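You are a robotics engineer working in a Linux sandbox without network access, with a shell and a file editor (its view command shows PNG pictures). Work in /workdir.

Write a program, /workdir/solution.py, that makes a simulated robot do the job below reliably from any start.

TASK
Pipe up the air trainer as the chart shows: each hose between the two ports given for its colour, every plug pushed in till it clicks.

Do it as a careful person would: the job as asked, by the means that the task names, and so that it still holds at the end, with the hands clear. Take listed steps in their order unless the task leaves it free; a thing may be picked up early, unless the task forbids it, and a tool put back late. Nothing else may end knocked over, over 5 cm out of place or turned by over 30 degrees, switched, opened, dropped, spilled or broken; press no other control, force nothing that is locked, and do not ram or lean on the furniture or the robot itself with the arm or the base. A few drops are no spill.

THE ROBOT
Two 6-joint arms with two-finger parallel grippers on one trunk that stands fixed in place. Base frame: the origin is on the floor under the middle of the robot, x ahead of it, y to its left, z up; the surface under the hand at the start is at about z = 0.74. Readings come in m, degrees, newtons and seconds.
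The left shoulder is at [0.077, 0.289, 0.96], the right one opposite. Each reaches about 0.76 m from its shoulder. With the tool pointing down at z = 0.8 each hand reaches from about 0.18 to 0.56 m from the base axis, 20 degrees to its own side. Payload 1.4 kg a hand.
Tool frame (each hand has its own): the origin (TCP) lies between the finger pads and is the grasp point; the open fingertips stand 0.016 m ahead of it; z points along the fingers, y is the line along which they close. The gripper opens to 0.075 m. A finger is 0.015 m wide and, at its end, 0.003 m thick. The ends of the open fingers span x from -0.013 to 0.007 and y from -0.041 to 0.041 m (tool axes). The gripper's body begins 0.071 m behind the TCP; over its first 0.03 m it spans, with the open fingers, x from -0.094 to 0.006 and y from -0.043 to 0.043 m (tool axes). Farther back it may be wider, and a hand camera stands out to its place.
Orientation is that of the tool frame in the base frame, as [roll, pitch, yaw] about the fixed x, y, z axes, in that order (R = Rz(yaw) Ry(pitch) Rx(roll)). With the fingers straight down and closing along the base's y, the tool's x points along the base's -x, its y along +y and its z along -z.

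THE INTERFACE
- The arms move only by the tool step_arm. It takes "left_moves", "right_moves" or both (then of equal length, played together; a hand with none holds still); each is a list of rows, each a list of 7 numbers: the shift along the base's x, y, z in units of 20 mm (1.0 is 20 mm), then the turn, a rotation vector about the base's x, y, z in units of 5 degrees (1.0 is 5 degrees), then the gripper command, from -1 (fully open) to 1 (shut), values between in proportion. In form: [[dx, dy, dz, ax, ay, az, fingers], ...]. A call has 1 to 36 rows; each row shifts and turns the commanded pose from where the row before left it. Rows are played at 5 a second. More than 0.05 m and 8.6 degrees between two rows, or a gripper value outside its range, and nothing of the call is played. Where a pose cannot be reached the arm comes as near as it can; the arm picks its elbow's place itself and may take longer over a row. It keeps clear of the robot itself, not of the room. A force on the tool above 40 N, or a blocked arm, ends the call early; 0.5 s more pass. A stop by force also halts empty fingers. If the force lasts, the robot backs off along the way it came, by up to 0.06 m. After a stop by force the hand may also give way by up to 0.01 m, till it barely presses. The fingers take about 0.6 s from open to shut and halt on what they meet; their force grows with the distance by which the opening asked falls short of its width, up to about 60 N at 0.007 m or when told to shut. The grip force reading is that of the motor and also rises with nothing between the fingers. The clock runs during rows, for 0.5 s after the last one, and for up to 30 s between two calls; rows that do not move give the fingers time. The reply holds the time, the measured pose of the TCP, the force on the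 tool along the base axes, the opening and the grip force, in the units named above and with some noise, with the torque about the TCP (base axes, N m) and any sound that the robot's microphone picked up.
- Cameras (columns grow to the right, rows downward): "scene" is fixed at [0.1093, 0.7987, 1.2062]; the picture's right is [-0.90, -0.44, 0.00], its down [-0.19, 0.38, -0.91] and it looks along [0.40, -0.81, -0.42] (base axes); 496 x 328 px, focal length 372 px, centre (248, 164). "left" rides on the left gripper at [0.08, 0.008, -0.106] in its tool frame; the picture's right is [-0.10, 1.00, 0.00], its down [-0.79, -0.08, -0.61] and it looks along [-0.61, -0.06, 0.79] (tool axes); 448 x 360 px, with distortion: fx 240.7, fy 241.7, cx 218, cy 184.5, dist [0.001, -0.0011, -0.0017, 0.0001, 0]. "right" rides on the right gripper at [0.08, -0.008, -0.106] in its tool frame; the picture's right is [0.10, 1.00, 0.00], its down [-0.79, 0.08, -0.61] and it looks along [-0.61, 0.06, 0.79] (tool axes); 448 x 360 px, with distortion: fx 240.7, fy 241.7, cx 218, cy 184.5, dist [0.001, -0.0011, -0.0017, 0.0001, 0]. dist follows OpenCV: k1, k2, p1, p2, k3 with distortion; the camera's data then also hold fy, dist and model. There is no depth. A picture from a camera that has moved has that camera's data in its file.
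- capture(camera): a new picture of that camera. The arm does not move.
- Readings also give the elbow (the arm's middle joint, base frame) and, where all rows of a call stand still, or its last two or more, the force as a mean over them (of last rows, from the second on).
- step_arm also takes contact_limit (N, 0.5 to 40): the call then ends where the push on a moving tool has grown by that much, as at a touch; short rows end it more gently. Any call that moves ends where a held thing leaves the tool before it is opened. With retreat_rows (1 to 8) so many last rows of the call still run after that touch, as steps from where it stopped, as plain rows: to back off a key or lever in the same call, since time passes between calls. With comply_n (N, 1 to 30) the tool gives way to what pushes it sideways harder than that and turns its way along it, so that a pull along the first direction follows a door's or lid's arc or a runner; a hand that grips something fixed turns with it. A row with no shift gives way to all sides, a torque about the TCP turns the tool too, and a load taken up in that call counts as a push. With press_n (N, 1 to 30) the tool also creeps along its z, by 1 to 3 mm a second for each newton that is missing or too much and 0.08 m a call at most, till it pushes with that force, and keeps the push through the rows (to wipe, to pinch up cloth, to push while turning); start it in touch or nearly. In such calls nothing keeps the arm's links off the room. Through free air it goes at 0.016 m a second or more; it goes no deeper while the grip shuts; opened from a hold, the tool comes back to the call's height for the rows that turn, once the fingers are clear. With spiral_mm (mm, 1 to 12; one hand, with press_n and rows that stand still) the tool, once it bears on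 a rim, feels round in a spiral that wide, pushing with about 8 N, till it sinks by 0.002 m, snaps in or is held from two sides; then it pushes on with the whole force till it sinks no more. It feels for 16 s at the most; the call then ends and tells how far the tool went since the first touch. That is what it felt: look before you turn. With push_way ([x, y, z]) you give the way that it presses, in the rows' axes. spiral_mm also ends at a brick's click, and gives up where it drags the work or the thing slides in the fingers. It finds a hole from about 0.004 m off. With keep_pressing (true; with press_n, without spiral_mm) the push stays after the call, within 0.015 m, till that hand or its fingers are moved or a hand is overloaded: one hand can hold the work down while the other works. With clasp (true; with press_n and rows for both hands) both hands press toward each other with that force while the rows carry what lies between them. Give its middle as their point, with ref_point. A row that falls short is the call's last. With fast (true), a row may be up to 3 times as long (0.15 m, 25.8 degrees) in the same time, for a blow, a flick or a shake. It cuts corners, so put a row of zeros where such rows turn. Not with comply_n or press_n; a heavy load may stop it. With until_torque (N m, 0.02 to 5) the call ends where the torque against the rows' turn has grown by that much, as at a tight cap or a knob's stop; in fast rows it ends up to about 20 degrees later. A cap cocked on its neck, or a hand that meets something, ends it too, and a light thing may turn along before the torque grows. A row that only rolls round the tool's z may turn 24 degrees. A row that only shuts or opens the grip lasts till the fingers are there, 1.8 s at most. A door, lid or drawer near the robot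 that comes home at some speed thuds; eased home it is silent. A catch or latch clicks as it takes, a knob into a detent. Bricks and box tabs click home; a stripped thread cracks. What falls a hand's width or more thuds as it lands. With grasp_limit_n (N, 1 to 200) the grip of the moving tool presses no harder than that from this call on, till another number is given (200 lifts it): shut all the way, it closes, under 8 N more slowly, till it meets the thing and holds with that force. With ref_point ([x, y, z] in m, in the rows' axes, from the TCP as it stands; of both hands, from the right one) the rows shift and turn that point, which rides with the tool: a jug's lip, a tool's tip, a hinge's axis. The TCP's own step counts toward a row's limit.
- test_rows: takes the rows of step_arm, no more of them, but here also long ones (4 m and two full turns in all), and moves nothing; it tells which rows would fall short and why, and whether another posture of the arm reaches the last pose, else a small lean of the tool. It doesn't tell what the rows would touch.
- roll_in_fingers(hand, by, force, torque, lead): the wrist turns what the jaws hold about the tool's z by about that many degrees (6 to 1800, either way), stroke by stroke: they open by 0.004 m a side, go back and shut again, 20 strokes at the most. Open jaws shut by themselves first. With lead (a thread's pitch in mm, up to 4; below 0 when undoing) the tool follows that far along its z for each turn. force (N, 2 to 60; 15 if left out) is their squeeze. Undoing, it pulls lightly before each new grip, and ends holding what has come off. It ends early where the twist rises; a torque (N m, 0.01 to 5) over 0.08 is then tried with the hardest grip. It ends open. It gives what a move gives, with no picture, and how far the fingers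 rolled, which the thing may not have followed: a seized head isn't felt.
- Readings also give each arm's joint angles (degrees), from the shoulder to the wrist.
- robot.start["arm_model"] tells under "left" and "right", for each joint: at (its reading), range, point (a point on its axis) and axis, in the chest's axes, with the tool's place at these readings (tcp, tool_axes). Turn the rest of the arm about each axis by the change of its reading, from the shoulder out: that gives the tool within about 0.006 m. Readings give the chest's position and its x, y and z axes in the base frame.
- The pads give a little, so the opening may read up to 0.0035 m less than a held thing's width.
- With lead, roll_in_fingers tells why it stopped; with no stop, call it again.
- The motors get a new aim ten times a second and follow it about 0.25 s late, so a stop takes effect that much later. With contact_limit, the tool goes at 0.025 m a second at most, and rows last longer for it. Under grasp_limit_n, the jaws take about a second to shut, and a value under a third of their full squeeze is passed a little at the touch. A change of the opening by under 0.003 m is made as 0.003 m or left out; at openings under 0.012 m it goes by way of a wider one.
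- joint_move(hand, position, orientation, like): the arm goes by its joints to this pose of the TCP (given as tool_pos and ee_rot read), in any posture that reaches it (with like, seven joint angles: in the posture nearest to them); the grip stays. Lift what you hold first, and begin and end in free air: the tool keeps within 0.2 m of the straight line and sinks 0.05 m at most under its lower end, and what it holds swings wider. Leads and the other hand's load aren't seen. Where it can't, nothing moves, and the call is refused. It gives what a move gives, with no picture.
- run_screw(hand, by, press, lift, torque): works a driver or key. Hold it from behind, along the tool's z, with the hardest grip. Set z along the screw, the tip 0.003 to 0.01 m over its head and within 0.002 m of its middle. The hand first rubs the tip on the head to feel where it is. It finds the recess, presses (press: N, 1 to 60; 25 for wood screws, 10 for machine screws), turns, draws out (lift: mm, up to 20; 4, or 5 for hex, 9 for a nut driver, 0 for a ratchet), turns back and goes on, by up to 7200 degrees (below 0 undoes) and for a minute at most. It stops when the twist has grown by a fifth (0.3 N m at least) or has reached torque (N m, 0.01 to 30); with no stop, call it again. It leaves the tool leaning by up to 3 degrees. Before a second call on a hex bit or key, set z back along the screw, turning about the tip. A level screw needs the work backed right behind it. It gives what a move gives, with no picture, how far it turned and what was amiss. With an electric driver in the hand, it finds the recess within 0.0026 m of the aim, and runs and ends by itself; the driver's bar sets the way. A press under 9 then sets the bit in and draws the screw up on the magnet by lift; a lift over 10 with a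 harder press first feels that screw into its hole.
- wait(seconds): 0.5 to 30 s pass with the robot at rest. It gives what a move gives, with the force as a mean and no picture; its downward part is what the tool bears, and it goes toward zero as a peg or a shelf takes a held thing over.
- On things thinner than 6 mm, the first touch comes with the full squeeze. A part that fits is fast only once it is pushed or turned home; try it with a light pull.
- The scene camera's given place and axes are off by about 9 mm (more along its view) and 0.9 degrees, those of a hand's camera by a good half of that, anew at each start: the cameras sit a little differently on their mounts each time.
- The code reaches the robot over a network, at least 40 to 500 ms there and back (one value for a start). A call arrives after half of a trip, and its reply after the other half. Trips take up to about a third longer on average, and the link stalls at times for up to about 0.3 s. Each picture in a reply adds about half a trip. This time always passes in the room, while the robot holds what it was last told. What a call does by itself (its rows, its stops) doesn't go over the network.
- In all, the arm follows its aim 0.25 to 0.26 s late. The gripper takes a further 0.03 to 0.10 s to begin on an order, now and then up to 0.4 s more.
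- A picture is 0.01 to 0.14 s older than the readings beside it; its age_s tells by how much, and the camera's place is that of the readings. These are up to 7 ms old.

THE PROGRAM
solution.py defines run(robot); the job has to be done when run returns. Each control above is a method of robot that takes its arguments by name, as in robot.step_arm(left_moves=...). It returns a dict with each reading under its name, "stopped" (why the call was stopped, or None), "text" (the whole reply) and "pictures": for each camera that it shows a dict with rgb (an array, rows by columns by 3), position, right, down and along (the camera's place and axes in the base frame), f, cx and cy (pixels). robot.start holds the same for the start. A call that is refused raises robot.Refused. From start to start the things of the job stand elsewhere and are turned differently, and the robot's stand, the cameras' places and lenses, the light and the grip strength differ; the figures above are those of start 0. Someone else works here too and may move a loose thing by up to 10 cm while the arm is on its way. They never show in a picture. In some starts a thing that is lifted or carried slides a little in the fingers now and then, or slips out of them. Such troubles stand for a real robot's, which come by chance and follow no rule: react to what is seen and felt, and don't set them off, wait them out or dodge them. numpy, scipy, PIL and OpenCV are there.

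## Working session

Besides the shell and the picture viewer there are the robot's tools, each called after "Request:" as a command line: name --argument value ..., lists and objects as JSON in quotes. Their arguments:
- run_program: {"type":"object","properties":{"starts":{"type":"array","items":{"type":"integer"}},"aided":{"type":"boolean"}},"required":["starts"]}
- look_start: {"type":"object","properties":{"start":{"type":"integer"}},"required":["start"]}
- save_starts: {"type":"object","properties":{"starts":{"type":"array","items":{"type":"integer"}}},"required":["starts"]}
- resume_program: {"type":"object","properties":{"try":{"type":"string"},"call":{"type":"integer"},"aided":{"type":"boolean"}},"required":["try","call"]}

Start 0 reads:
t: 0.0
left_tool_pos: [0.3131, 0.1148, 0.9815]
left_ee_rot: [-179.4, 0.0, 179.4]
left_contact_force: [-0.8, -0.5, 0.3]
left_wrist_torque: [-0.01, 0.0, -0.01]
left_opening: 0.075
left_grip_force: 0.0
left_joint angles: [31.8, 17.0, 0.0, 84.7, 78.0, 89.5, 31.1]
left_elbow: [0.1421, 0.249, 1.2129]
right_tool_pos: [0.3087, -0.1334, 1.0031]
right_ee_rot: [-179.8, 0.6, -179.4]
right_contact_force: [-0.4, 0.0, -0.1]
right_wrist_torque: [-0.01, 0.0, 0.01]
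right_opening: 0.075
right_grip_force: 0.1
right_joint angles: [29.9, 14.1, 0.0, 83.4, 82.1, 90.4, 29.4]
right_elbow: [0.133, -0.2581, 1.216]
chest position: [-0.0, -0.0002, 0.9602]
chest axes: [[1.0, 0.0, 0.0], [0.0, 1.0, 0.0], [0.0, 0.0, 1.0]]
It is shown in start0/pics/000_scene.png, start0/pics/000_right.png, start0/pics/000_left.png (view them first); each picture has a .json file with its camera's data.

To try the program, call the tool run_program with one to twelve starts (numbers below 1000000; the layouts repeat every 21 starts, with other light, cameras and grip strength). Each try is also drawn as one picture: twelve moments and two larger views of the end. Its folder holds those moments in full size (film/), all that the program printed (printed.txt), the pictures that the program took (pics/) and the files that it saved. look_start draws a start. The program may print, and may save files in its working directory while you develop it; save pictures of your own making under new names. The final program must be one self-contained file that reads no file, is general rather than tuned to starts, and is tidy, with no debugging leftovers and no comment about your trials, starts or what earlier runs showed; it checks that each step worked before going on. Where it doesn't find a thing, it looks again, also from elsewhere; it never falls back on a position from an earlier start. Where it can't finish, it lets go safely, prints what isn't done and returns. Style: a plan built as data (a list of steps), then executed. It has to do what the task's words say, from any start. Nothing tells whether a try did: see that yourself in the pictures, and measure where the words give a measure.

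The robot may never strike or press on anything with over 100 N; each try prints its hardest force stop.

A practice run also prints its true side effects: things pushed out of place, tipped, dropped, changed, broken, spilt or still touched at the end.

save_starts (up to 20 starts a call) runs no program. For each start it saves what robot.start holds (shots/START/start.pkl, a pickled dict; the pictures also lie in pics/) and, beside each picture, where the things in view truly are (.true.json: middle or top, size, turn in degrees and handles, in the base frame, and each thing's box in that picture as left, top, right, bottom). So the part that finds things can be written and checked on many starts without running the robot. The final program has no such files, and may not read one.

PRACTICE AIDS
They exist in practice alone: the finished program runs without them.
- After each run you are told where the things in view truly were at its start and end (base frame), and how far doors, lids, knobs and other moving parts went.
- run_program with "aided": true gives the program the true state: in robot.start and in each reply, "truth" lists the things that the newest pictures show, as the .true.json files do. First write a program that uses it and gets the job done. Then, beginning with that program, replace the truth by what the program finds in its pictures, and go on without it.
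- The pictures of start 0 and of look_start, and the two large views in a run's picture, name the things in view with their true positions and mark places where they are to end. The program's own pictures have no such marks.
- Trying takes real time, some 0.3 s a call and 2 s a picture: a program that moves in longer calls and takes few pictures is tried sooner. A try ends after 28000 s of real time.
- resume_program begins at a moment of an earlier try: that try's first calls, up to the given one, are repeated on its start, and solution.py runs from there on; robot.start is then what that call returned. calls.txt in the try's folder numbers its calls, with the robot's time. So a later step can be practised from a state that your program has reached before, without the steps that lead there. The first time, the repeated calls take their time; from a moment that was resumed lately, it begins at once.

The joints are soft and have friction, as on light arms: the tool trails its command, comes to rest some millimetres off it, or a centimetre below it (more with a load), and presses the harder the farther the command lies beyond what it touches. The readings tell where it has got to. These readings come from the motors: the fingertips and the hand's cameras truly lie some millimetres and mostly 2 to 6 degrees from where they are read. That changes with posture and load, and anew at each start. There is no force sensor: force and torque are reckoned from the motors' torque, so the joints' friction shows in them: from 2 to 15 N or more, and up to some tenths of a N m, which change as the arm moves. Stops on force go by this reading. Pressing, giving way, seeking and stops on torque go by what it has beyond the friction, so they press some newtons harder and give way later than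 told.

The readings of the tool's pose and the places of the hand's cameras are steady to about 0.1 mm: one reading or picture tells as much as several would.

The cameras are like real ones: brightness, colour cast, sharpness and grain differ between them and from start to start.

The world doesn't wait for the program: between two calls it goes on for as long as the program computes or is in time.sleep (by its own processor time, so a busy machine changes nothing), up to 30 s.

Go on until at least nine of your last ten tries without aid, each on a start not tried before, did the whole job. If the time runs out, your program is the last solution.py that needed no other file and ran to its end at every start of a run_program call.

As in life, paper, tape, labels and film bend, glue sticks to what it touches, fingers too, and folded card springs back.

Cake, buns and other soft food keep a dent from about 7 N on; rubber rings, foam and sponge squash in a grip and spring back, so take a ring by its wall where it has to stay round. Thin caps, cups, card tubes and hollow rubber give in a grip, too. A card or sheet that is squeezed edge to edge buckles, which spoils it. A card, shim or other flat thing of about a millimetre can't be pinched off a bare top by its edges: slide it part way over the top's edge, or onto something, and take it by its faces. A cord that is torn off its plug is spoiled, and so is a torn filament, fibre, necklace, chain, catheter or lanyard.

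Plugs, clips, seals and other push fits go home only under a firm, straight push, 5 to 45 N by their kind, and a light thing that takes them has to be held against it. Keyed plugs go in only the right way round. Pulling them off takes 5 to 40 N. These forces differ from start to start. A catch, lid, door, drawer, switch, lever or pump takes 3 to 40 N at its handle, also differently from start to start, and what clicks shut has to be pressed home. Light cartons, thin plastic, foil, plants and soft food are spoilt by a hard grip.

```bash
cd /workdir; ls -laR . | head -50; cat start0/pics/*.json; nproc; free -g; python3 -c "import cv2, numpy, scipy; print(cv2.__version__, numpy.__version__, scipy.__version__)"
```

```text
.:
total 16
drwxr-xr-x  4 agent agent 4096 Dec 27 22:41 .
drwxr-xr-x 22 root  root  4096 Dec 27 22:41 ..
drwxr-xr-x  2 agent agent 4096 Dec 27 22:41 pics
drwxr-xr-x  3 agent agent 4096 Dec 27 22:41 start0

./pics:
total 8
drwxr-xr-x 2 agent agent 4096 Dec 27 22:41 .
drwxr-xr-x 4 agent agent 4096 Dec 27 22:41 ..

./start0:
total 12
drwxr-xr-x 3 agent agent 4096 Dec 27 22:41 .
drwxr-xr-x 4 agent agent 4096 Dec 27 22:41 ..
drwxr-xr-x 2 agent agent 4096 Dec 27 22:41 pics

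./start0/pics:
total 756
drwxr-xr-x 2 agent agent   4096 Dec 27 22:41 .
drwxr-xr-x 3 agent agent   4096 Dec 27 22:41 ..
-rw-r--r-- 1 agent agent    276 Jan  1  1970 000_left.json
-rw-r--r-- 1 agent agent 230199 Jan  1  1970 000_left.png
-rw-r--r-- 1 agent agent    278 Jan  1  1970 000_right.json
-rw-r--r-- 1 agent agent 232519 Jan  1  1970 000_right.png
-rw-r--r-- 1 agent agent    199 Jan  1  1970 000_scene.json
-rw-r--r-- 1 agent agent 283693 Jan  1  1970 000_scene.png
{"position": [0.2336, 0.1244, 1.0875], "right": [0.11, 0.9939, -0.0116], "down": [0.7859, -0.0798, 0.6132], "along": [0.6086, -0.0766, -0.7899], "f": 240.7, "cx": 218.0, "cy": 184.5, "fy": 241.7, "dist": [0.001, -0.0011, -0.0017, 0.0001, 0], "model": "radial", "age_s": 0.097}{"position": [0.2276, -0.1412, 1.1076], "right": [-0.1059, 0.9943, -0.0046], "down": [0.7794, 0.0858, 0.6206], "along": [0.6175, 0.0621, -0.7841], "f": 240.7, "cx": 218.0, "cy": 184.5, "fy": 241.7, "dist": [0.001, -0.0011, -0.0017, 0.0001, 0], "model": "radial", "age_s": 0.109}{"position": [0.1093, 0.7987, 1.2062], "right": [-0.8962, -0.4437, 0.0], "down": [-0.1881, 0.3799, -0.9057], "along": [0.4019, -0.8117, -0.4239], "f": 372.2, "cx": 248.0, "cy": 164.0, "age_s": 0.099}2
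               total        used        free      shared  buff/cache   available
Mem:               3           0           3           0           0           3
Swap:              0           0           0
4.12.0 2.3.5 1.16.1
```

View /workdir/start0/pics/000_scene.png

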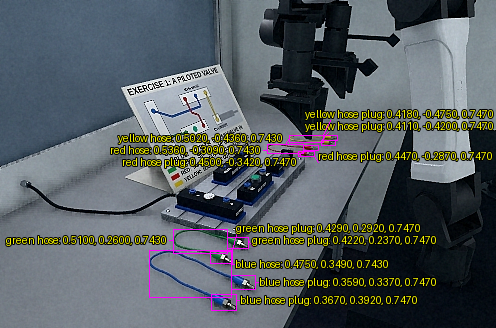

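View /workdir/start0/pics/000_right.png

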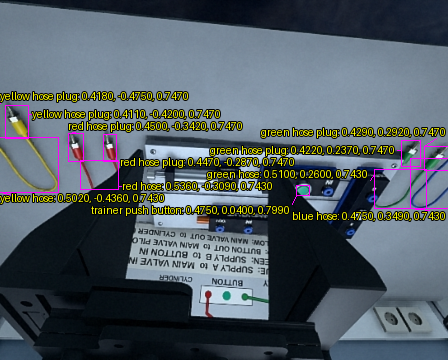

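View /workdir/start0/pics/000_left.png

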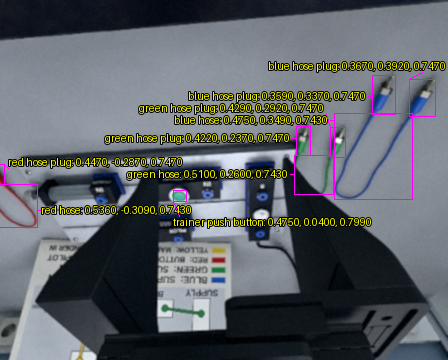

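Request:
save_starts --starts '[0,1,2,3,4,5,6,7,8,9,10,11,12,13,14,15,16,17,18,19]'

```text
shots/0: start.pkl, pics/000_scene.true.json, pics/000_right.true.json, pics/000_left.true.json
shots/1: start.pkl, pics/000_scene.true.json, pics/000_right.true.json, pics/000_left.true.json
shots/2: start.pkl, pics/000_scene.true.json, pics/000_right.true.json, pics/000_left.true.json
shots/3: start.pkl, pics/000_scene.true.json, pics/000_right.true.json, pics/000_left.true.json
shots/4: start.pkl, pics/000_scene.true.json, pics/000_right.true.json, pics/000_left.true.json
shots/5: start.pkl, pics/000_scene.true.json, pics/000_right.true.json, pics/000_left.true.json
shots/6: start.pkl, pics/000_scene.true.json, pics/000_right.true.json, pics/000_left.true.json
shots/7: start.pkl, pics/000_scene.true.json, pics/000_right.true.json, pics/000_left.true.json
shots/8: start.pkl, pics/000_scene.true.json, pics/000_right.true.json, pics/000_left.true.json
shots/9: start.pkl, pics/000_scene.true.json, pics/000_right.true.json, pics/000_left.true.json
shots/10: start.pkl, pics/000_scene.true.json, pics/000_right.true.json, pics/000_left.true.json
shots/11: start.pkl, pics/000_scene.true.json, pics/000_right.true.json, pics/000_left.true.json
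shots/12: start.pkl, pics/000_scene.true.json, pics/000_right.true.json, pics/000_left.true.json
shots/13: start.pkl, pics/000_scene.true.json, pics/000_right.true.json, pics/000_left.true.json
shots/14: start.pkl, pics/000_scene.true.json, pics/000_right.true.json, pics/000_left.true.json
shots/15: start.pkl, pics/000_scene.true.json, pics/000_right.true.json, pics/000_left.true.json
shots/16: start.pkl, pics/000_scene.true.json, pics/000_right.true.json, pics/000_left.true.json
shots/17: start.pkl, pics/000_scene.true.json, pics/000_right.true.json, pics/000_left.true.json
shots/18: start.pkl, pics/000_scene.true.json, pics/000_right.true.json, pics/000_left.true.json
shots/19: start.pkl, pics/000_scene.true.json, pics/000_right.true.json, pics/000_left.true.json
```

Request:
look_start --start 1

```text
t: 0.0
left_tool_pos: [0.3208, 0.2335, 1.0101]
left_ee_rot: [179.7, 0.5, 179.5]
left_contact_force: [-0.8, 0.1, -0.5]
left_wrist_torque: [0.06, -0.04, -0.08]
left_opening: 0.075
left_grip_force: 0.1
left_joint angles: [12.6, 8.6, 0.0, 88.3, 82.6, 90.4, 12.1]
left_elbow: [0.118, 0.2871, 1.2209]
right_tool_pos: [0.2703, -0.0364, 0.9818]
right_ee_rot: [179.4, -0.1, -179.6]
right_contact_force: [-0.7, -0.4, -0.7]
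right_wrist_torque: [0.06, -0.01, -0.02]
right_opening: 0.075
right_grip_force: 0.1
right_joint angles: [45.8, 20.7, 0.0, 79.6, 79.3, 89.5, 45.4]
right_elbow: [0.1389, -0.2189, 1.2069]
chest position: [0.0001, 0.0001, 0.9598]
chest axes: [[1.0, 0.0, 0.0], [0.0, 1.0, 0.0], [0.0, 0.0, 1.0]]
pictures: runs/002_start1/pics/000_scene.png, runs/002_start1/pics/000_right.png, runs/002_start1/pics/000_left.png
```

```bash
cd /workdir; ls -R shots/0 runs; cat shots/0/pics/000_scene.true.json; echo; cat shots/0/pics/000_left.true.json; python3 -c "
import pickle
d=pickle.load(open('shots/0/start.pkl','rb'))
for k,v in d.items():
    if k=='pictures':
        for c,p in v.items(): print(c,{kk:(vv.shape if hasattr(vv,'shape') else vv) for kk,vv in p.items()})
    else: print(k,repr(v))
"
```

```text
runs:
002_start1

runs/002_start1:
pics

runs/002_start1/pics:
000_left.json
000_left.png
000_right.json
000_right.png
000_scene.json
000_scene.png

shots/0:
pics
start.pkl

shots/0/pics:
000_left.json
000_left.png
000_left.true.json
000_right.json
000_right.png
000_right.true.json
000_scene.json
000_scene.png
000_scene.true.json
{"time_s": 0.0, "things": [{"name": "blue hose", "centre": [0.475, 0.349, 0.743], "corners": [[0.39, 0.389, 0.747], [0.382, 0.333, 0.747], [0.542, 0.32, 0.742], [0.551, 0.359, 0.742]], "top_z": 0.747, "box": [149, 250, 231, 297]}, {"name": "blue hose plug", "centre": [0.367, 0.392, 0.747], "size": [0.014, 0.014, 0.05], "yaw": -98.0, "tilt": 90, "foot_top_z": [0.74, 0.754], "box": [211, 294, 236, 310]}, {"name": "blue hose plug", "centre": [0.359, 0.337, 0.747], "size": [0.014, 0.014, 0.05], "yaw": -98.0, "tilt": 90, "foot_top_z": [0.74, 0.754], "box": [231, 275, 255, 289]}, {"name": "green hose", "centre": [0.51, 0.26, 0.743], "corners": [[0.452, 0.289, 0.747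], [0.445, 0.234, 0.747], [0.548, 0.239, 0.742], [0.549, 0.284, 0.742]], "top_z": 0.747, "box": [173, 229, 227, 253]}, {"name": "green hose plug", "centre": [0.429, 0.292, 0.747], "size": [0.014, 0.014, 0.05], "yaw": -97.0, "tilt": 90, "foot_top_z": [0.74, 0.754], "box": [210, 251, 232, 263]}, {"name": "green hose plug", "centre": [0.422, 0.237, 0.747], "size": [0.014, 0.014, 0.05], "yaw": -97.0, "tilt": 90, "foot_top_z": [0.74, 0.754], "box": [227, 237, 248, 248]}, {"name": "red hose", "centre": [0.536, -0.309, 0.743], "corners": [[0.581, -0.29, 0.742], [0.47, -0.285, 0.747], [0.473, -0.341, 0.747], [0.581, -0.327, 0.742]], "top_z": 0.747, "box": [267, 144, 303, 153]}, {"name": "red hose plug", "centre": [0.447, -0.287, 0.747], "size": [0.014, 0.014, 0.05], "yaw": -86.0, "tilt": 90, "foot_top_z": [0.74, 0.754], "box": [298, 151, 314, 156]}, {"name": "red hose plug", "centre": [0.45, -0.342, 0.747], "size": [0.014, 0.014, 0.05], "yaw": -86.0, "tilt": 90, "foot_top_z": [0.74, 0.754], "box": [303, 145, 318, 150]}, {"name": "yellow hose", "centre": [0.502, -0.436, 0.743], "corners": [[0.544, -0.408, 0.742], [0.434, -0.417, 0.747], [0.441, -0.472, 0.747], [0.546, -0.45, 0.742]], "top_z": 0.747, "box": [289, 135, 323, 142]}, {"name": "yellow hose plug", "centre": [0.411, -0.42, 0.747], "size": [0.014, 0.014, 0.05], "yaw": -82.0, "tilt": 90, "foot_top_z": [0.74, 0.754], "box": [321, 140, 335, 145]}, {"name": "yellow hose plug", "centre": [0.418, -0.475, 0.747], "size": [0.014, 0.014, 0.05], "yaw": -83.0, "tilt": 90, "foot_top_z": [0.74, 0.754], "box": [323, 135, 337, 140]}, {"name": "trainer push button", "centre": [0.475, 0.04, 0.799], "moves": "slides", "axis": [0.0, 0.0, -1.0], "now": -0.0, "shut_open": [0.0, 0.004]}]}
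{"time_s": 0.0, "things": [{"name": "blue hose", "centre": [0.475, 0.349, 0.743], "corners": [[0.39, 0.389, 0.747], [0.382, 0.333, 0.747], [0.542, 0.32, 0.742], [0.551, 0.359, 0.742]], "top_z": 0.747, "box": [334, 113, 412, 199]}, {"name": "blue hose plug", "centre": [0.367, 0.392, 0.747], "size": [0.014, 0.014, 0.05], "yaw": -98.0, "tilt": 90, "foot_top_z": [0.74, 0.754], "box": [409, 79, 435, 116]}, {"name": "blue hose plug", "centre": [0.359, 0.337, 0.747], "size": [0.014, 0.014, 0.05], "yaw": -98.0, "tilt": 90, "foot_top_z": [0.74, 0.754], "box": [372, 75, 395, 114]}, {"name": "green hose", "centre": [0.51, 0.26, 0.743], "corners": [[0.452, 0.289, 0.747], [0.445, 0.234, 0.747], [0.548, 0.239, 0.742], [0.549, 0.284, 0.742]], "top_z": 0.747, "box": [294, 155, 333, 194]}, {"name": "green hose plug", "centre": [0.429, 0.292, 0.747], "size": [0.014, 0.014, 0.05], "yaw": -97.0, "tilt": 90, "foot_top_z": [0.74, 0.754], "box": [330, 127, 345, 157]}, {"name": "green hose plug", "centre": [0.422, 0.237, 0.747], "size": [0.014, 0.014, 0.05], "yaw": -97.0, "tilt": 90, "foot_top_z": [0.74, 0.754], "box": [296, 126, 310, 155]}, {"name": "red hose", "centre": [0.536, -0.309, 0.743], "corners": [[0.581, -0.29, 0.742], [0.47, -0.285, 0.747], [0.473, -0.341, 0.747], [0.581, -0.327, 0.742]], "top_z": 0.747, "box": [-13, 184, 37, 227]}, {"name": "red hose plug", "centre": [0.447, -0.287, 0.747], "size": [0.014, 0.014, 0.05], "yaw": -86.0, "tilt": 90, "foot_top_z": [0.74, 0.754], "box": [-13, 164, 4, 185]}, {"name": "red hose plug", "centre": [0.45, -0.342, 0.747], "size": [0.014, 0.014, 0.05], "yaw": -86.0, "tilt": 90, "foot_top_z": [0.74, 0.754]}, {"name": "yellow hose", "centre": [0.502, -0.436, 0.743], "corners": [[0.544, -0.408, 0.742], [0.434, -0.417, 0.747], [0.441, -0.472, 0.747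], [0.546, -0.45, 0.742]], "top_z": 0.747}, {"name": "yellow hose plug", "centre": [0.411, -0.42, 0.747], "size": [0.014, 0.014, 0.05], "yaw": -82.0, "tilt": 90, "foot_top_z": [0.74, 0.754]}, {"name": "yellow hose plug", "centre": [0.418, -0.475, 0.747], "size": [0.014, 0.014, 0.05], "yaw": -83.0, "tilt": 90, "foot_top_z": [0.74, 0.754]}, {"name": "trainer push button", "centre": [0.475, 0.04, 0.799], "moves": "slides", "axis": [0.0, 0.0, -1.0], "now": -0.0, "shut_open": [0.0, 0.004], "box": [173, 190, 186, 201]}]}stopped None
text 't: 0.0\nleft_tool_pos: [0.3131, 0.1148, 0.9815]\nleft_ee_rot: [-179.4, 0.0, 179.4]\nleft_contact_force: [-0.8, -0.5, 0.3]\nleft_wrist_torque: [-0.01, 0.0, -0.01]\nleft_opening: 0.075\nleft_grip_force: 0.0\nleft_joint angles: [31.8, 17.0, 0.0, 84.7, 78.0, 89.5, 31.1]\nleft_elbow: [0.1421, 0.249, 1.2129]\nright_tool_pos: [0.3087, -0.1334, 1.0031]\nright_ee_rot: [-179.8, 0.6, -179.4]\nright_contact_force: [-0.4, 0.0, -0.1]\nright_wrist_torque: [-0.01, 0.0, 0.01]\nright_opening: 0.075\nright_grip_force: 0.1\nright_joint angles: [29.9, 14.1, 0.0, 83.4, 82.1, 90.4, 29.4]\nright_elbow: [0.133, -0.2581, 1.216]\nchest position: [-0.0, -0.0002, 0.9602]\nchest axes: [[1.0, 0.0, 0.0], [0.0, 1.0, 0.0], [0.0, 0.0, 1.0]]'
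t 0.0
left_tool_pos [0.3131, 0.1148, 0.9815]
left_ee_rot [-179.4, 0.0, 179.4]
left_contact_force [-0.8, -0.5, 0.3]
left_wrist_torque [-0.01, 0.0, -0.01]
left_opening 0.075
left_grip_force 0.0
left_joint angles [31.8, 17.0, 0.0, 84.7, 78.0, 89.5, 31.1]
left_elbow [0.1421, 0.249, 1.2129]
right_tool_pos [0.3087, -0.1334, 1.0031]
right_ee_rot [-179.8, 0.6, -179.4]
right_contact_force [-0.4, 0.0, -0.1]
right_wrist_torque [-0.01, 0.0, 0.01]
right_opening 0.075
right_grip_force 0.1
right_joint angles [29.9, 14.1, 0.0, 83.4, 82.1, 90.4, 29.4]
right_elbow [0.133, -0.2581, 1.216]
chest position [-0.0, -0.0002, 0.9602]
chest axes [[1.0, 0.0, 0.0], [0.0, 1.0, 0.0], [0.0, 0.0, 1.0]]
scene {'position': (3,), 'right': (3,), 'down': (3,), 'along': (3,), 'f': 372.2, 'cx': 248.0, 'cy': 164.0, 'age_s': 0.099, 'rgb': (328, 496, 3)}
right {'position': (3,), 'right': (3,), 'down': (3,), 'along': (3,), 'f': 240.7, 'cx': 218.0, 'cy': 184.5, 'fy': 241.7, 'dist': (5,), 'model': 'radial', 'age_s': 0.109, 'rgb': (360, 448, 3)}
left {'position': (3,), 'right': (3,), 'down': (3,), 'along': (3,), 'f': 240.7, 'cx': 218.0, 'cy': 184.5, 'fy': 241.7, 'dist': (5,), 'model': 'radial', 'age_s': 0.097, 'rgb': (360, 448, 3)}
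arm_model {'left': {'at': [31.76, 16.96, 0.0, 84.69, 78.02, 89.48, 31.12], 'range': [[-148.0, 173.0], [-88.0, 118.0], [0.0, 0.0], [2.0, 175.0], [-88.0, 88.0], [2.0, 178.0], [-118.0, 118.0]], 'point': [[0.06, 0.3, -0.0409], [0.077, 0.2895, 0.0], [0.077, 0.2895, 0.0], [0.1425, 0.2489, 0.2525], [0.3568, 0.1162, 0.2618], [0.3908, 0.0952, 0.1881], [0.3572, 0.1157, 0.1525]], 'axis': [[0.0, 0.0, -1.0], [0.5264, 0.8503, 0.0], [0.0, 0.0, 0.0], [0.5264, 0.8503, 0.0], [0.5264, 0.8503, 0.0], [0.8502, -0.5264, 0.0058], [-0.0002, 0.0107, 0.9999]], 'slides': [False, False, False, False, False, False, False], 'tcp': [0.3132, 0.1147, 0.0215], 'tool_axes': [[-0.9999, 0.0113, -0.0003], [0.0113, 0.9999, -0.0107], [0.0002, -0.0107, -0.9999]]}, 'right': {'at': [29.94, 14.08, 0.0, 83.35, 82.08, 90.45, 29.37], 'range': [[-148.0, 173.0], [-88.0, 118.0], [0.0, 0.0], [2.0, 175.0], [-88.0, 88.0], [2.0, 178.0], [-118.0, 118.0]], 'point': [[0.06, -0.3, -0.0409], [0.0773, -0.29, 0.0], [0.0773, -0.29, 0.0], [0.133, -0.2579, 0.2561], [0.3502, -0.1328, 0.2839], [0.385, -0.1128, 0.2102], [0.3512, -0.1326, 0.1746]], 'axis': [[0.0, 0.0, 1.0], [-0.4991, 0.8666, 0.0], [0.0, 0.0, 0.0], [-0.4991, 0.8666, 0.0], [-0.4991, 0.8666, 0.0], [-0.8665, -0.499, -0.0085], [0.0112, -0.0026, -0.9999]], 'slides': [False, False, False, False, False, False, False], 'tcp': [0.3087, -0.1334, 0.0431], 'tool_axes': [[-0.9999, -0.0099, -0.0112], [-0.0098, 0.9999, -0.0027], [0.0112, -0.0026, -0.9999]]}}
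```

```bash
cd /workdir; mkdir -p tmp; cat > tools_montage.py <<'E'
import cv2, numpy as np, sys
def montage(files, out, cols=3, scale=1.0, crop=None, labels=None):
    ims=[]
    for i,f in enumerate(files):
        im=cv2.imread(f) if isinstance(f,str) else f
        if crop: im=im[crop[1]:crop[3],crop[0]:crop[2]]
        im=cv2.resize(im,None,fx=scale,fy=scale,interpolation=cv2.INTER_CUBIC)
        if labels: cv2.putText(im,str(labels[i]),(3,14),cv2.FONT_HERSHEY_SIMPLEX,0.5,(0,255,255),1)
        ims.append(im)
    h=max(i.shape[0] for i in ims); w=max(i.shape[1] for i in ims)
    rows=(len(ims)+cols-1)//cols
    M=np.zeros((rows*h,cols*w,3),np.uint8)
    for k,im in enumerate(ims):
        r,c=divmod(k,cols); M[r*h:r*h+im.shape[0],c*w:c*w+im.shape[1]]=im
    cv2.imwrite(out,M)
E
python3 -c "
from tools_montage import *
montage([f'shots/{i}/pics/000_scene.png' for i in range(12)],'tmp/m1.png',3,1.0,labels=list(range(12)))
montage(['shots/0/pics/000_scene.png'],'tmp/m2.png',1,4.0,crop=(100,50,380,320))
"
```

```text
(no output)
```

View /workdir/tmp/m1.png

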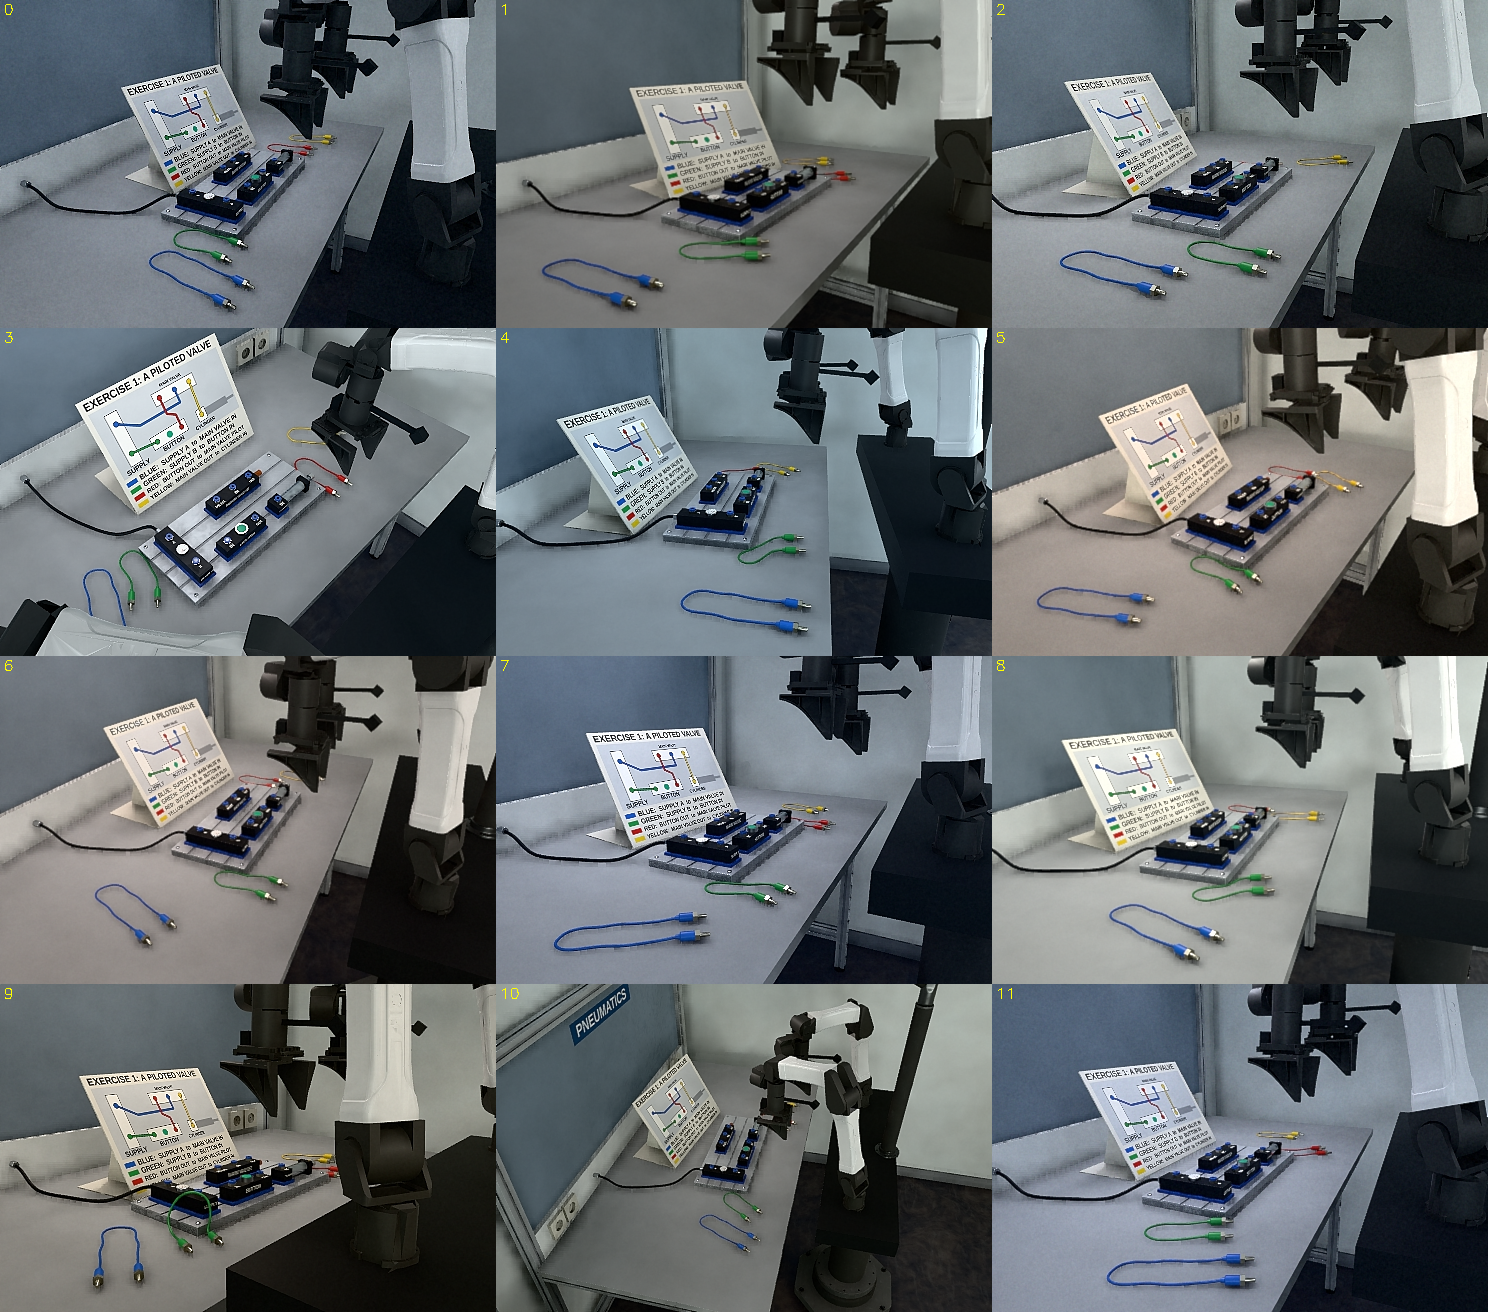

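View /workdir/tmp/m2.png

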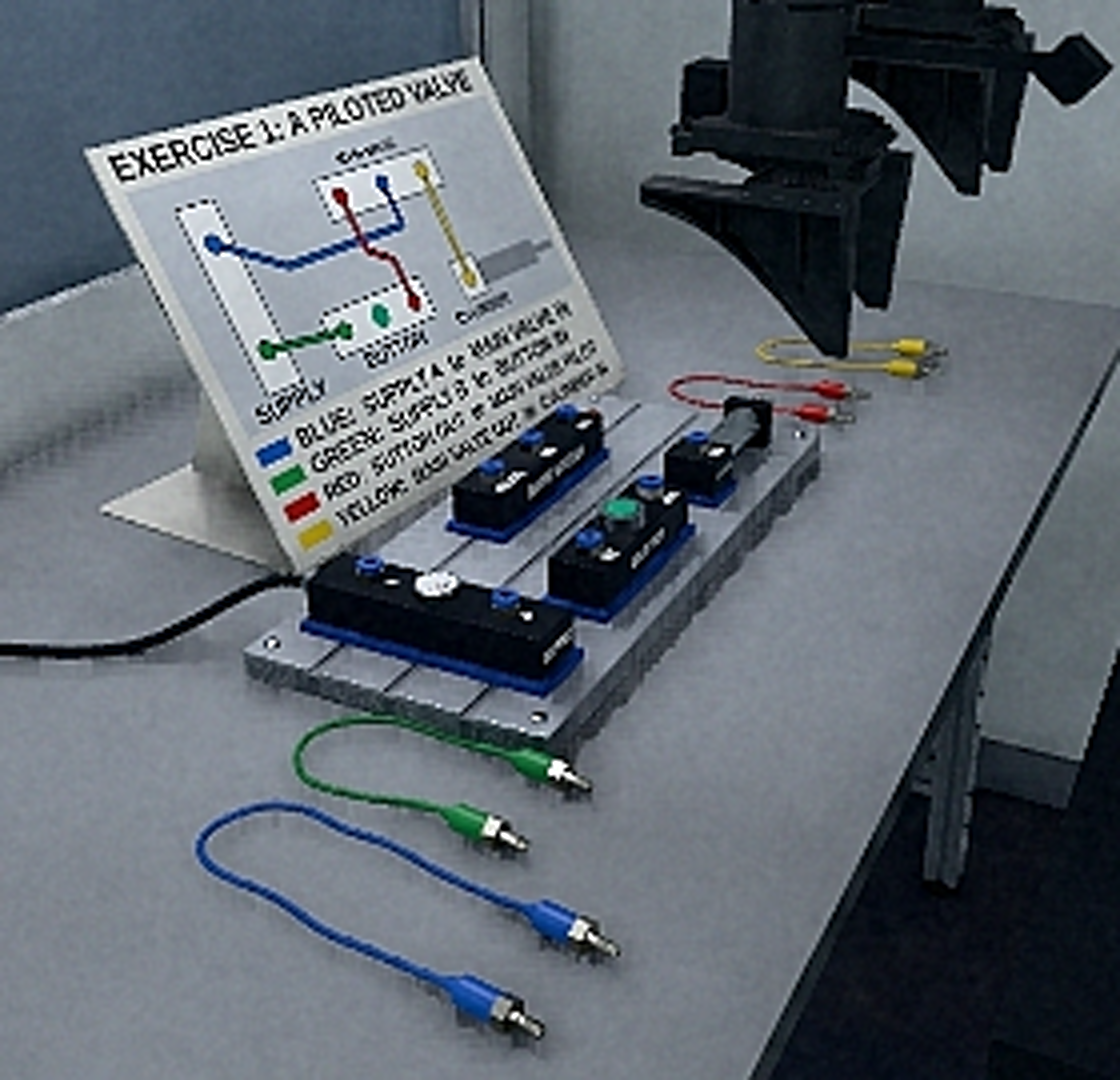

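Request:
save_starts --starts '[20,21,22,23,24,25,26,27,28,29,30,31,32,33,34,35,36,37,38,39]'

```text
shots/20: start.pkl, pics/000_scene.true.json, pics/000_right.true.json, pics/000_left.true.json
shots/21: start.pkl, pics/000_scene.true.json, pics/000_right.true.json, pics/000_left.true.json
shots/22: start.pkl, pics/000_scene.true.json, pics/000_right.true.json, pics/000_left.true.json
shots/23: start.pkl, pics/000_scene.true.json, pics/000_right.true.json, pics/000_left.true.json
shots/24: start.pkl, pics/000_scene.true.json, pics/000_right.true.json, pics/000_left.true.json
shots/25: start.pkl, pics/000_scene.true.json, pics/000_right.true.json, pics/000_left.true.json
shots/26: start.pkl, pics/000_scene.true.json, pics/000_right.true.json, pics/000_left.true.json
shots/27: start.pkl, pics/000_scene.true.json, pics/000_right.true.json, pics/000_left.true.json
shots/28: start.pkl, pics/000_scene.true.json, pics/000_right.true.json, pics/000_left.true.json
shots/29: start.pkl, pics/000_scene.true.json, pics/000_right.true.json, pics/000_left.true.json
shots/30: start.pkl, pics/000_scene.true.json, pics/000_right.true.json, pics/000_left.true.json
shots/31: start.pkl, pics/000_scene.true.json, pics/000_right.true.json, pics/000_left.true.json
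shots/32: start.pkl, pics/000_scene.true.json, pics/000_right.true.json, pics/000_left.true.json
shots/33: start.pkl, pics/000_scene.true.json, pics/000_right.true.json, pics/000_left.true.json
shots/34: start.pkl, pics/000_scene.true.json, pics/000_right.true.json, pics/000_left.true.json
shots/35: start.pkl, pics/000_scene.true.json, pics/000_right.true.json, pics/000_left.true.json
shots/36: start.pkl, pics/000_scene.true.json, pics/000_right.true.json, pics/000_left.true.json
shots/37: start.pkl, pics/000_scene.true.json, pics/000_right.true.json, pics/000_left.true.json
shots/38: start.pkl, pics/000_scene.true.json, pics/000_right.true.json, pics/000_left.true.json
shots/39: start.pkl, pics/000_scene.true.json, pics/000_right.true.json, pics/000_left.true.json
```

```bash
cd /workdir; python3 -c "
from tools_montage import *
montage([f'shots/{i}/pics/000_scene.png' for i in range(12,24)],'tmp/m1.png',3,1.0,labels=list(range(12,24)))
montage([f'shots/{i}/pics/000_{c}.png' for i in range(6) for c in ('right','left')],'tmp/m2.png',4,1.0,labels=[i for i in range(6) for c in 'ab'])
import json,pickle
for s in range(24):
    T={}
    for c in ('scene','left','right'):
        for t in json.load(open(f'shots/{s}/pics/000_{c}.true.json'))['things']:
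            T[(t['name'],tuple(t['centre']))]=t
    d=pickle.load(open(f'shots/{s}/start.pkl','rb'))
    print(s,'L',d['left_tool_pos'],'R',d['right_tool_pos'],'chest',d['chest position'], d['chest axes'][0])
    print('   ',' | '.join(f\"{t['name'].split()[0][:3]} {t['centre']} {t.get('yaw','')} {t.get('tilt','')}\" for t in T.values() if t['name'].endswith('plug') or 'button' in t['name']))
"
```

```text
0 L [0.3131, 0.1148, 0.9815] R [0.3087, -0.1334, 1.0031] chest [-0.0, -0.0002, 0.9602] [1.0, 0.0, 0.0]
    blu [0.367, 0.392, 0.747] -98.0 90 | blu [0.359, 0.337, 0.747] -98.0 90 | gre [0.429, 0.292, 0.747] -97.0 90 | gre [0.422, 0.237, 0.747] -97.0 90 | red [0.447, -0.287, 0.747] -86.0 90 | red [0.45, -0.342, 0.747] -86.0 90 | yel [0.411, -0.42, 0.747] -82.0 90 | yel [0.418, -0.475, 0.747] -83.0 90 | tra [0.475, 0.04, 0.799]  
1 L [0.3208, 0.2335, 1.0101] R [0.2703, -0.0364, 0.9818] chest [0.0001, 0.0001, 0.9598] [1.0, 0.0, 0.0]
    blu [0.46, 0.574, 0.747] -87.0 90 | blu [0.463, 0.519, 0.747] -87.0 90 | gre [0.374, 0.36, 0.747] -58.0 90 | gre [0.403, 0.312, 0.747] -58.0 90 | red [0.403, -0.171, 0.747] -60.0 90 | red [0.431, -0.219, 0.747] -60.0 90 | yel [0.52, -0.307, 0.747] -69.0 90 | yel [0.54, -0.359, 0.747] -69.0 90 | tra [0.475, 0.14, 0.799]  
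2 L [0.3084, 0.1337, 0.9811] R [0.2976, -0.1548, 1.015] chest [0.0002, -0.0001, 0.9599] [1.0, 0.0, 0.0]
    blu [0.439, 0.425, 0.747] -92.0 90 | blu [0.437, 0.369, 0.747] -92.0 90 | gre [0.33, 0.313, 0.747] -94.0 90 | gre [0.326, 0.257, 0.747] -94.0 90 | red [0.481, -0.24, 0.747] -65.0 90 | red [0.505, -0.291, 0.747] -65.0 90 | yel [0.315, -0.394, 0.747] -61.0 90 | yel [0.342, -0.443, 0.747] -61.0 90 | tra [0.475, 0.04, 0.799]  
3 L [0.2729, 0.44, 0.9791] R [0.3337, -0.212, 0.9813] chest [0.0, 0.0001, 0.96] [1.0, 0.0, 0.0]
    blu [0.491, 0.371, 0.747] -111.0 90 | gre [0.539, 0.264, 0.747] -128.0 90 | gre [0.504, 0.22, 0.747] -128.0 90 | red [0.417, -0.287, 0.747] -89.0 90 | red [0.418, -0.343, 0.747] -89.0 90 | yel [0.517, -0.435, 0.747] -58.0 90 | yel [0.547, -0.483, 0.747] -58.0 90 | tra [0.475, -0.01, 0.799]  
4 L [0.3082, 0.1275, 0.9816] R [0.3093, -0.1275, 0.9813] chest [-0.0001, -0.0001, 0.9599] [1.0, 0.0, 0.0]
    blu [0.321, 0.448, 0.747] -94.0 90 | blu [0.318, 0.392, 0.747] -94.0 90 | gre [0.334, 0.217, 0.747] -82.0 90 | gre [0.342, 0.162, 0.747] -82.0 90 | red [0.478, -0.263, 0.747] -75.0 90 | red [0.499, -0.315, 0.747] -73.0 90 | yel [0.405, -0.282, 0.747] -124.0 90 | yel [0.373, -0.328, 0.747] -124.0 90 | tra [0.475, 0.04, 0.799]  
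5 L [0.2985, 0.1514, 1.0257] R [0.2553, -0.097, 1.0289] chest [0.0, -0.0, 0.9601] [1.0, 0.0, 0.0]
    blu [0.52, 0.458, 0.747] -70.0 90 | blu [0.539, 0.405, 0.747] -70.0 90 | gre [0.415, 0.286, 0.747] -105.0 90 | gre [0.398, 0.24, 0.747] -106.0 90 | red [0.524, -0.251, 0.747] -95.0 90 | red [0.519, -0.306, 0.747] -95.0 90 | yel [0.394, -0.246, 0.747] -111.0 90 | yel [0.374, -0.298, 0.747] -111.0 90 | tra [0.475, 0.04, 0.799]  
6 L [0.2947, 0.1569, 0.9812] R [0.317, -0.1066, 0.9816] chest [-0.0, -0.0001, 0.96] [1.0, 0.0, 0.0]
    blu [0.521, 0.479, 0.747] -108.0 90 | blu [0.503, 0.426, 0.747] -109.0 90 | gre [0.358, 0.278, 0.747] -98.0 90 | gre [0.349, 0.223, 0.747] -99.0 90 | red [0.541, -0.254, 0.747] -94.0 90 | red [0.537, -0.31, 0.747] -94.0 90 | yel [0.429, -0.336, 0.747] -107.0 90 | yel [0.413, -0.389, 0.747] -107.0 90
7 L [0.2856, 0.1761, 1.027] R [0.2717, -0.0409, 0.9812] chest [-0.0001, -0.0, 0.96] [1.0, 0.0, 0.0]
    blu [0.39, 0.524, 0.747] -54.0 90 | blu [0.423, 0.479, 0.747] -54.0 90 | gre [0.342, 0.368, 0.747] -106.0 90 | gre [0.327, 0.314, 0.747] -106.0 90 | red [0.377, -0.114, 0.747] -92.0 90 | red [0.375, -0.17, 0.747] -92.0 90 | yel [0.453, -0.28, 0.747] -112.0 90 | yel [0.433, -0.332, 0.747] -112.0 90 | tra [0.475, 0.14, 0.799]  
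8 L [0.3062, 0.136, 0.9811] R [0.3174, -0.1087, 0.9815] chest [0.0001, 0.0, 0.9601] [1.0, 0.0, 0.0]
    blu [0.405, 0.501, 0.747] -107.0 90 | blu [0.389, 0.447, 0.747] -107.0 90 | gre [0.354, 0.283, 0.747] -69.0 90 | gre [0.374, 0.231, 0.747] -70.0 90 | red [0.506, -0.214, 0.747] -109.0 90 | red [0.488, -0.268, 0.747] -109.0 90 | yel [0.326, -0.212, 0.747] -85.0 90 | yel [0.331, -0.268, 0.747] -85.0 90 | tra [0.475, 0.09, 0.799]  
9 L [0.2972, 0.1523, 0.9812] R [0.2988, -0.153, 0.9812] chest [-0.0001, 0.0001, 0.9601] [1.0, 0.0, 0.0]
    blu [0.425, 0.423, 0.747] -124.0 90 | blu [0.393, 0.377, 0.747] -124.0 90 | gre [0.408, 0.272, 0.747] -108.0 90 | gre [0.39, 0.219, 0.747] -108.0 90 | red [0.432, -0.25, 0.747] -72.0 90 | red [0.449, -0.303, 0.747] -72.0 90 | yel [0.518, -0.361, 0.747] -73.0 90 | yel [0.534, -0.414, 0.747] -73.0 90 | tra [0.475, 0.04, 0.799]  
10 L [0.3122, 0.1187, 0.9813] R [0.2591, -0.0968, 1.0279] chest [-0.0, 0.0001, 0.9601] [1.0, 0.0, 0.0]
    blu [0.383, 0.469, 0.747] -112.0 90 | blu [0.361, 0.417, 0.747] -112.0 90 | gre [0.405, 0.343, 0.747] -124.0 90 | gre [0.374, 0.296, 0.747] -124.0 90 | red [0.356, -0.198, 0.747] -113.0 90 | red [0.336, -0.251, 0.747] -112.0 90 | yel [0.361, -0.336, 0.747] -105.0 90 | yel [0.347, -0.39, 0.747] -105.0 90 | tra [0.475, 0.04, 0.799]  
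11 L [0.3151, 0.1104, 0.9814] R [0.2604, -0.0873, 1.0163] chest [-0.0, 0.0, 0.96] [1.0, 0.0, 0.0]
    blu [0.324, 0.397, 0.747] -66.0 90 | blu [0.347, 0.346, 0.747] -66.0 90 | gre [0.408, 0.294, 0.747] -65.0 90 | gre [0.432, 0.243, 0.747] -65.0 90 | red [0.355, -0.278, 0.747] -58.0 90 | red [0.385, -0.326, 0.747] -59.0 90 | yel [0.495, -0.423, 0.747] -89.0 90 | yel [0.496, -0.479, 0.747] -89.0 90 | tra [0.475, 0.04, 0.799]  
12 L [0.2987, 0.15, 0.9812] R [0.3193, -0.1047, 0.9811] chest [-0.0001, -0.0001, 0.9602] [1.0, 0.0, 0.0]
    blu [0.446, 0.434, 0.747] -125.0 90 | blu [0.413, 0.388, 0.747] -125.0 90 | gre [0.35, 0.281, 0.747] -80.0 90 | gre [0.36, 0.226, 0.747] -80.0 90 | red [0.582, -0.238, 0.747] -94.0 90 | red [0.578, -0.293, 0.747] -95.0 90 | yel [0.339, -0.259, 0.747] -68.0 90 | yel [0.36, -0.311, 0.747] -68.0 90 | tra [0.475, 0.04, 0.799]  
13 L [0.2443, 0.4827, 0.9799] R [0.2637, -0.0742, 0.9813] chest [0.0001, -0.0, 0.96] [1.0, 0.0, 0.0]
    blu [0.407, 0.476, 0.747] -98.0 90 | blu [0.4, 0.42, 0.747] -99.0 90 | gre [0.515, 0.39, 0.747] -80.0 88 | gre [0.526, 0.334, 0.747] -80.0 90 | red [0.572, -0.301, 0.747] -61.0 90 | yel [0.438, -0.241, 0.747] -84.0 90 | yel [0.444, -0.297, 0.747] -85.0 90 | tra [0.475, 0.09, 0.799]  
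14 L [0.3068, 0.1362, 1.0124] R [0.3155, -0.1095, 0.9815] chest [-0.0001, -0.0001, 0.96] [1.0, 0.0, 0.0]
    blu [0.323, 0.41, 0.747] -61.0 90 | blu [0.35, 0.361, 0.747] -61.0 90 | gre [0.336, 0.273, 0.747] -119.0 90 | gre [0.31, 0.224, 0.747] -119.0 90 | red [0.519, -0.275, 0.747] -84.0 90 | red [0.525, -0.331, 0.747] -84.0 90 | yel [0.376, -0.34, 0.747] -94.0 90 | yel [0.371, -0.396, 0.747] -94.0 90 | tra [0.475, 0.04, 0.799]  
15 L [0.2832, 0.1777, 1.0195] R [0.3096, -0.1262, 0.9813] chest [-0.0001, -0.0001, 0.9599] [1.0, 0.0, 0.0]
    blu [0.469, 0.53, 0.747] -121.0 90 | blu [0.44, 0.482, 0.747] -122.0 90 | gre [0.336, 0.346, 0.747] -92.0 90 | gre [0.334, 0.29, 0.747] -92.0 90 | red [0.416, -0.216, 0.747] -110.0 90 | red [0.397, -0.268, 0.747] -110.0 90 | yel [0.491, -0.331, 0.747] -111.0 90 | yel [0.471, -0.383, 0.747] -111.0 90 | tra [0.475, 0.09, 0.799]  
16 L [0.3409, 0.2017, 0.9814] R [0.3094, -0.1262, 0.9812] chest [0.0, -0.0, 0.9601] [1.0, 0.0, 0.0]
    blu [0.32, 0.383, 0.747] -55.0 90 | blu [0.352, 0.337, 0.747] -55.0 90 | gre [0.466, 0.353, 0.747] -107.0 90 | gre [0.45, 0.299, 0.747] -107.0 90 | red [0.478, -0.192, 0.747] -63.0 90 | red [0.503, -0.242, 0.747] -63.0 90 | yel [0.448, -0.372, 0.747] -58.0 90 | yel [0.478, -0.42, 0.747] -58.0 90 | tra [0.475, 0.09, 0.799]  
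17 L [0.2965, 0.1531, 0.981] R [0.2614, -0.4618, 0.9806] chest [-0.0001, -0.0, 0.96] [1.0, 0.0, 0.0]
    blu [0.331, 0.397, 0.747] -106.0 90 | blu [0.316, 0.343, 0.747] -106.0 90 | gre [0.398, 0.324, 0.747] -75.0 90 | gre [0.413, 0.27, 0.747] -75.0 90 | red [0.538, -0.241, 0.747] -77.0 90 | red [0.551, -0.296, 0.747] -77.0 90 | yel [0.519, -0.352, 0.747] -84.0 90 | yel [0.525, -0.408, 0.747] -84.0 90 | tra [0.475, 0.04, 0.799]  
18 L [0.3032, 0.1404, 0.9812] R [0.317, -0.1097, 0.9814] chest [0.0001, 0.0, 0.96] [1.0, 0.0, 0.0]
    blu [0.377, 0.389, 0.747] -105.0 90 | blu [0.363, 0.335, 0.747] -105.0 90 | gre [0.453, 0.322, 0.747] -114.0 90 | gre [0.43, 0.266, 0.747] -114.0 90 | red [0.48, -0.249, 0.747] -110.0 90 | red [0.461, -0.302, 0.747] -110.0 90 | yel [0.455, -0.411, 0.747] -84.0 90 | yel [0.46, -0.467, 0.747] -84.0 90 | tra [0.475, 0.04, 0.799]  
19 L [0.3395, 0.2025, 0.9814] R [0.3163, -0.1068, 0.9813] chest [-0.0001, 0.0001, 0.96] [1.0, 0.0, 0.0]
    blu [0.353, 0.389, 0.747] -72.0 90 | blu [0.37, 0.336, 0.747] -72.0 90 | gre [0.46, 0.404, 0.747] -88.0 89 | gre [0.463, 0.348, 0.747] -87.0 90 | red [0.399, -0.123, 0.747] -115.0 90 | red [0.376, -0.174, 0.747] -114.0 90 | yel [0.418, -0.229, 0.747] -86.0 90 | yel [0.422, -0.285, 0.747] -86.0 90 | tra [0.475, 0.09, 0.799]  
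20 L [0.3109, 0.1251, 0.981] R [0.3105, -0.1236, 0.9815] chest [0.0001, 0.0, 0.9601] [1.0, 0.0, 0.0]
    blu [0.36, 0.408, 0.747] -96.0 90 | blu [0.354, 0.352, 0.747] -96.0 90 | gre [0.337, 0.301, 0.747] -82.0 90 | gre [0.345, 0.246, 0.747] -82.0 90 | red [0.393, -0.262, 0.747] -65.0 90 | red [0.417, -0.313, 0.747] -65.0 90 | yel [0.42, -0.371, 0.747] -71.0 90 | yel [0.438, -0.424, 0.747] -71.0 90 | tra [0.475, 0.04, 0.799]  
21 L [0.3083, 0.1323, 0.981] R [0.3096, -0.1273, 0.9812] chest [-0.0002, 0.0, 0.9602] [1.0, 0.0, 0.0]
    blu [0.367, 0.392, 0.747] -98.0 90 | blu [0.359, 0.337, 0.747] -98.0 90 | gre [0.429, 0.292, 0.747] -97.0 90 | gre [0.422, 0.237, 0.747] -97.0 90 | red [0.447, -0.287, 0.747] -86.0 90 | red [0.45, -0.342, 0.747] -86.0 90 | yel [0.411, -0.42, 0.747] -82.0 90 | yel [0.418, -0.475, 0.747] -83.0 90 | tra [0.475, 0.04, 0.799]  
22 L [0.2265, 0.4952, 1.005] R [0.2852, -0.42, 0.9795] chest [-0.0, -0.0, 0.9602] [1.0, 0.0, 0.0]
    blu [0.46, 0.574, 0.747] -87.0 90 | blu [0.463, 0.519, 0.747] -87.0 90 | gre [0.374, 0.36, 0.747] -58.0 90 | gre [0.403, 0.312, 0.747] -58.0 90 | red [0.403, -0.171, 0.747] -60.0 90 | red [0.431, -0.219, 0.747] -60.0 90 | yel [0.52, -0.307, 0.747] -69.0 90 | yel [0.54, -0.359, 0.747] -69.0 90
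23 L [0.3134, 0.1152, 0.9812] R [0.2565, -0.097, 1.0083] chest [0.0001, 0.0, 0.9599] [1.0, 0.0, 0.0]
    blu [0.439, 0.425, 0.747] -92.0 90 | blu [0.437, 0.369, 0.747] -92.0 90 | gre [0.33, 0.313, 0.747] -94.0 90 | gre [0.326, 0.257, 0.747] -94.0 90 | red [0.481, -0.24, 0.747] -65.0 90 | red [0.505, -0.291, 0.747] -65.0 90 | yel [0.315, -0.394, 0.747] -61.0 90 | yel [0.342, -0.443, 0.747] -61.0 90 | tra [0.475, 0.04, 0.799]  
```

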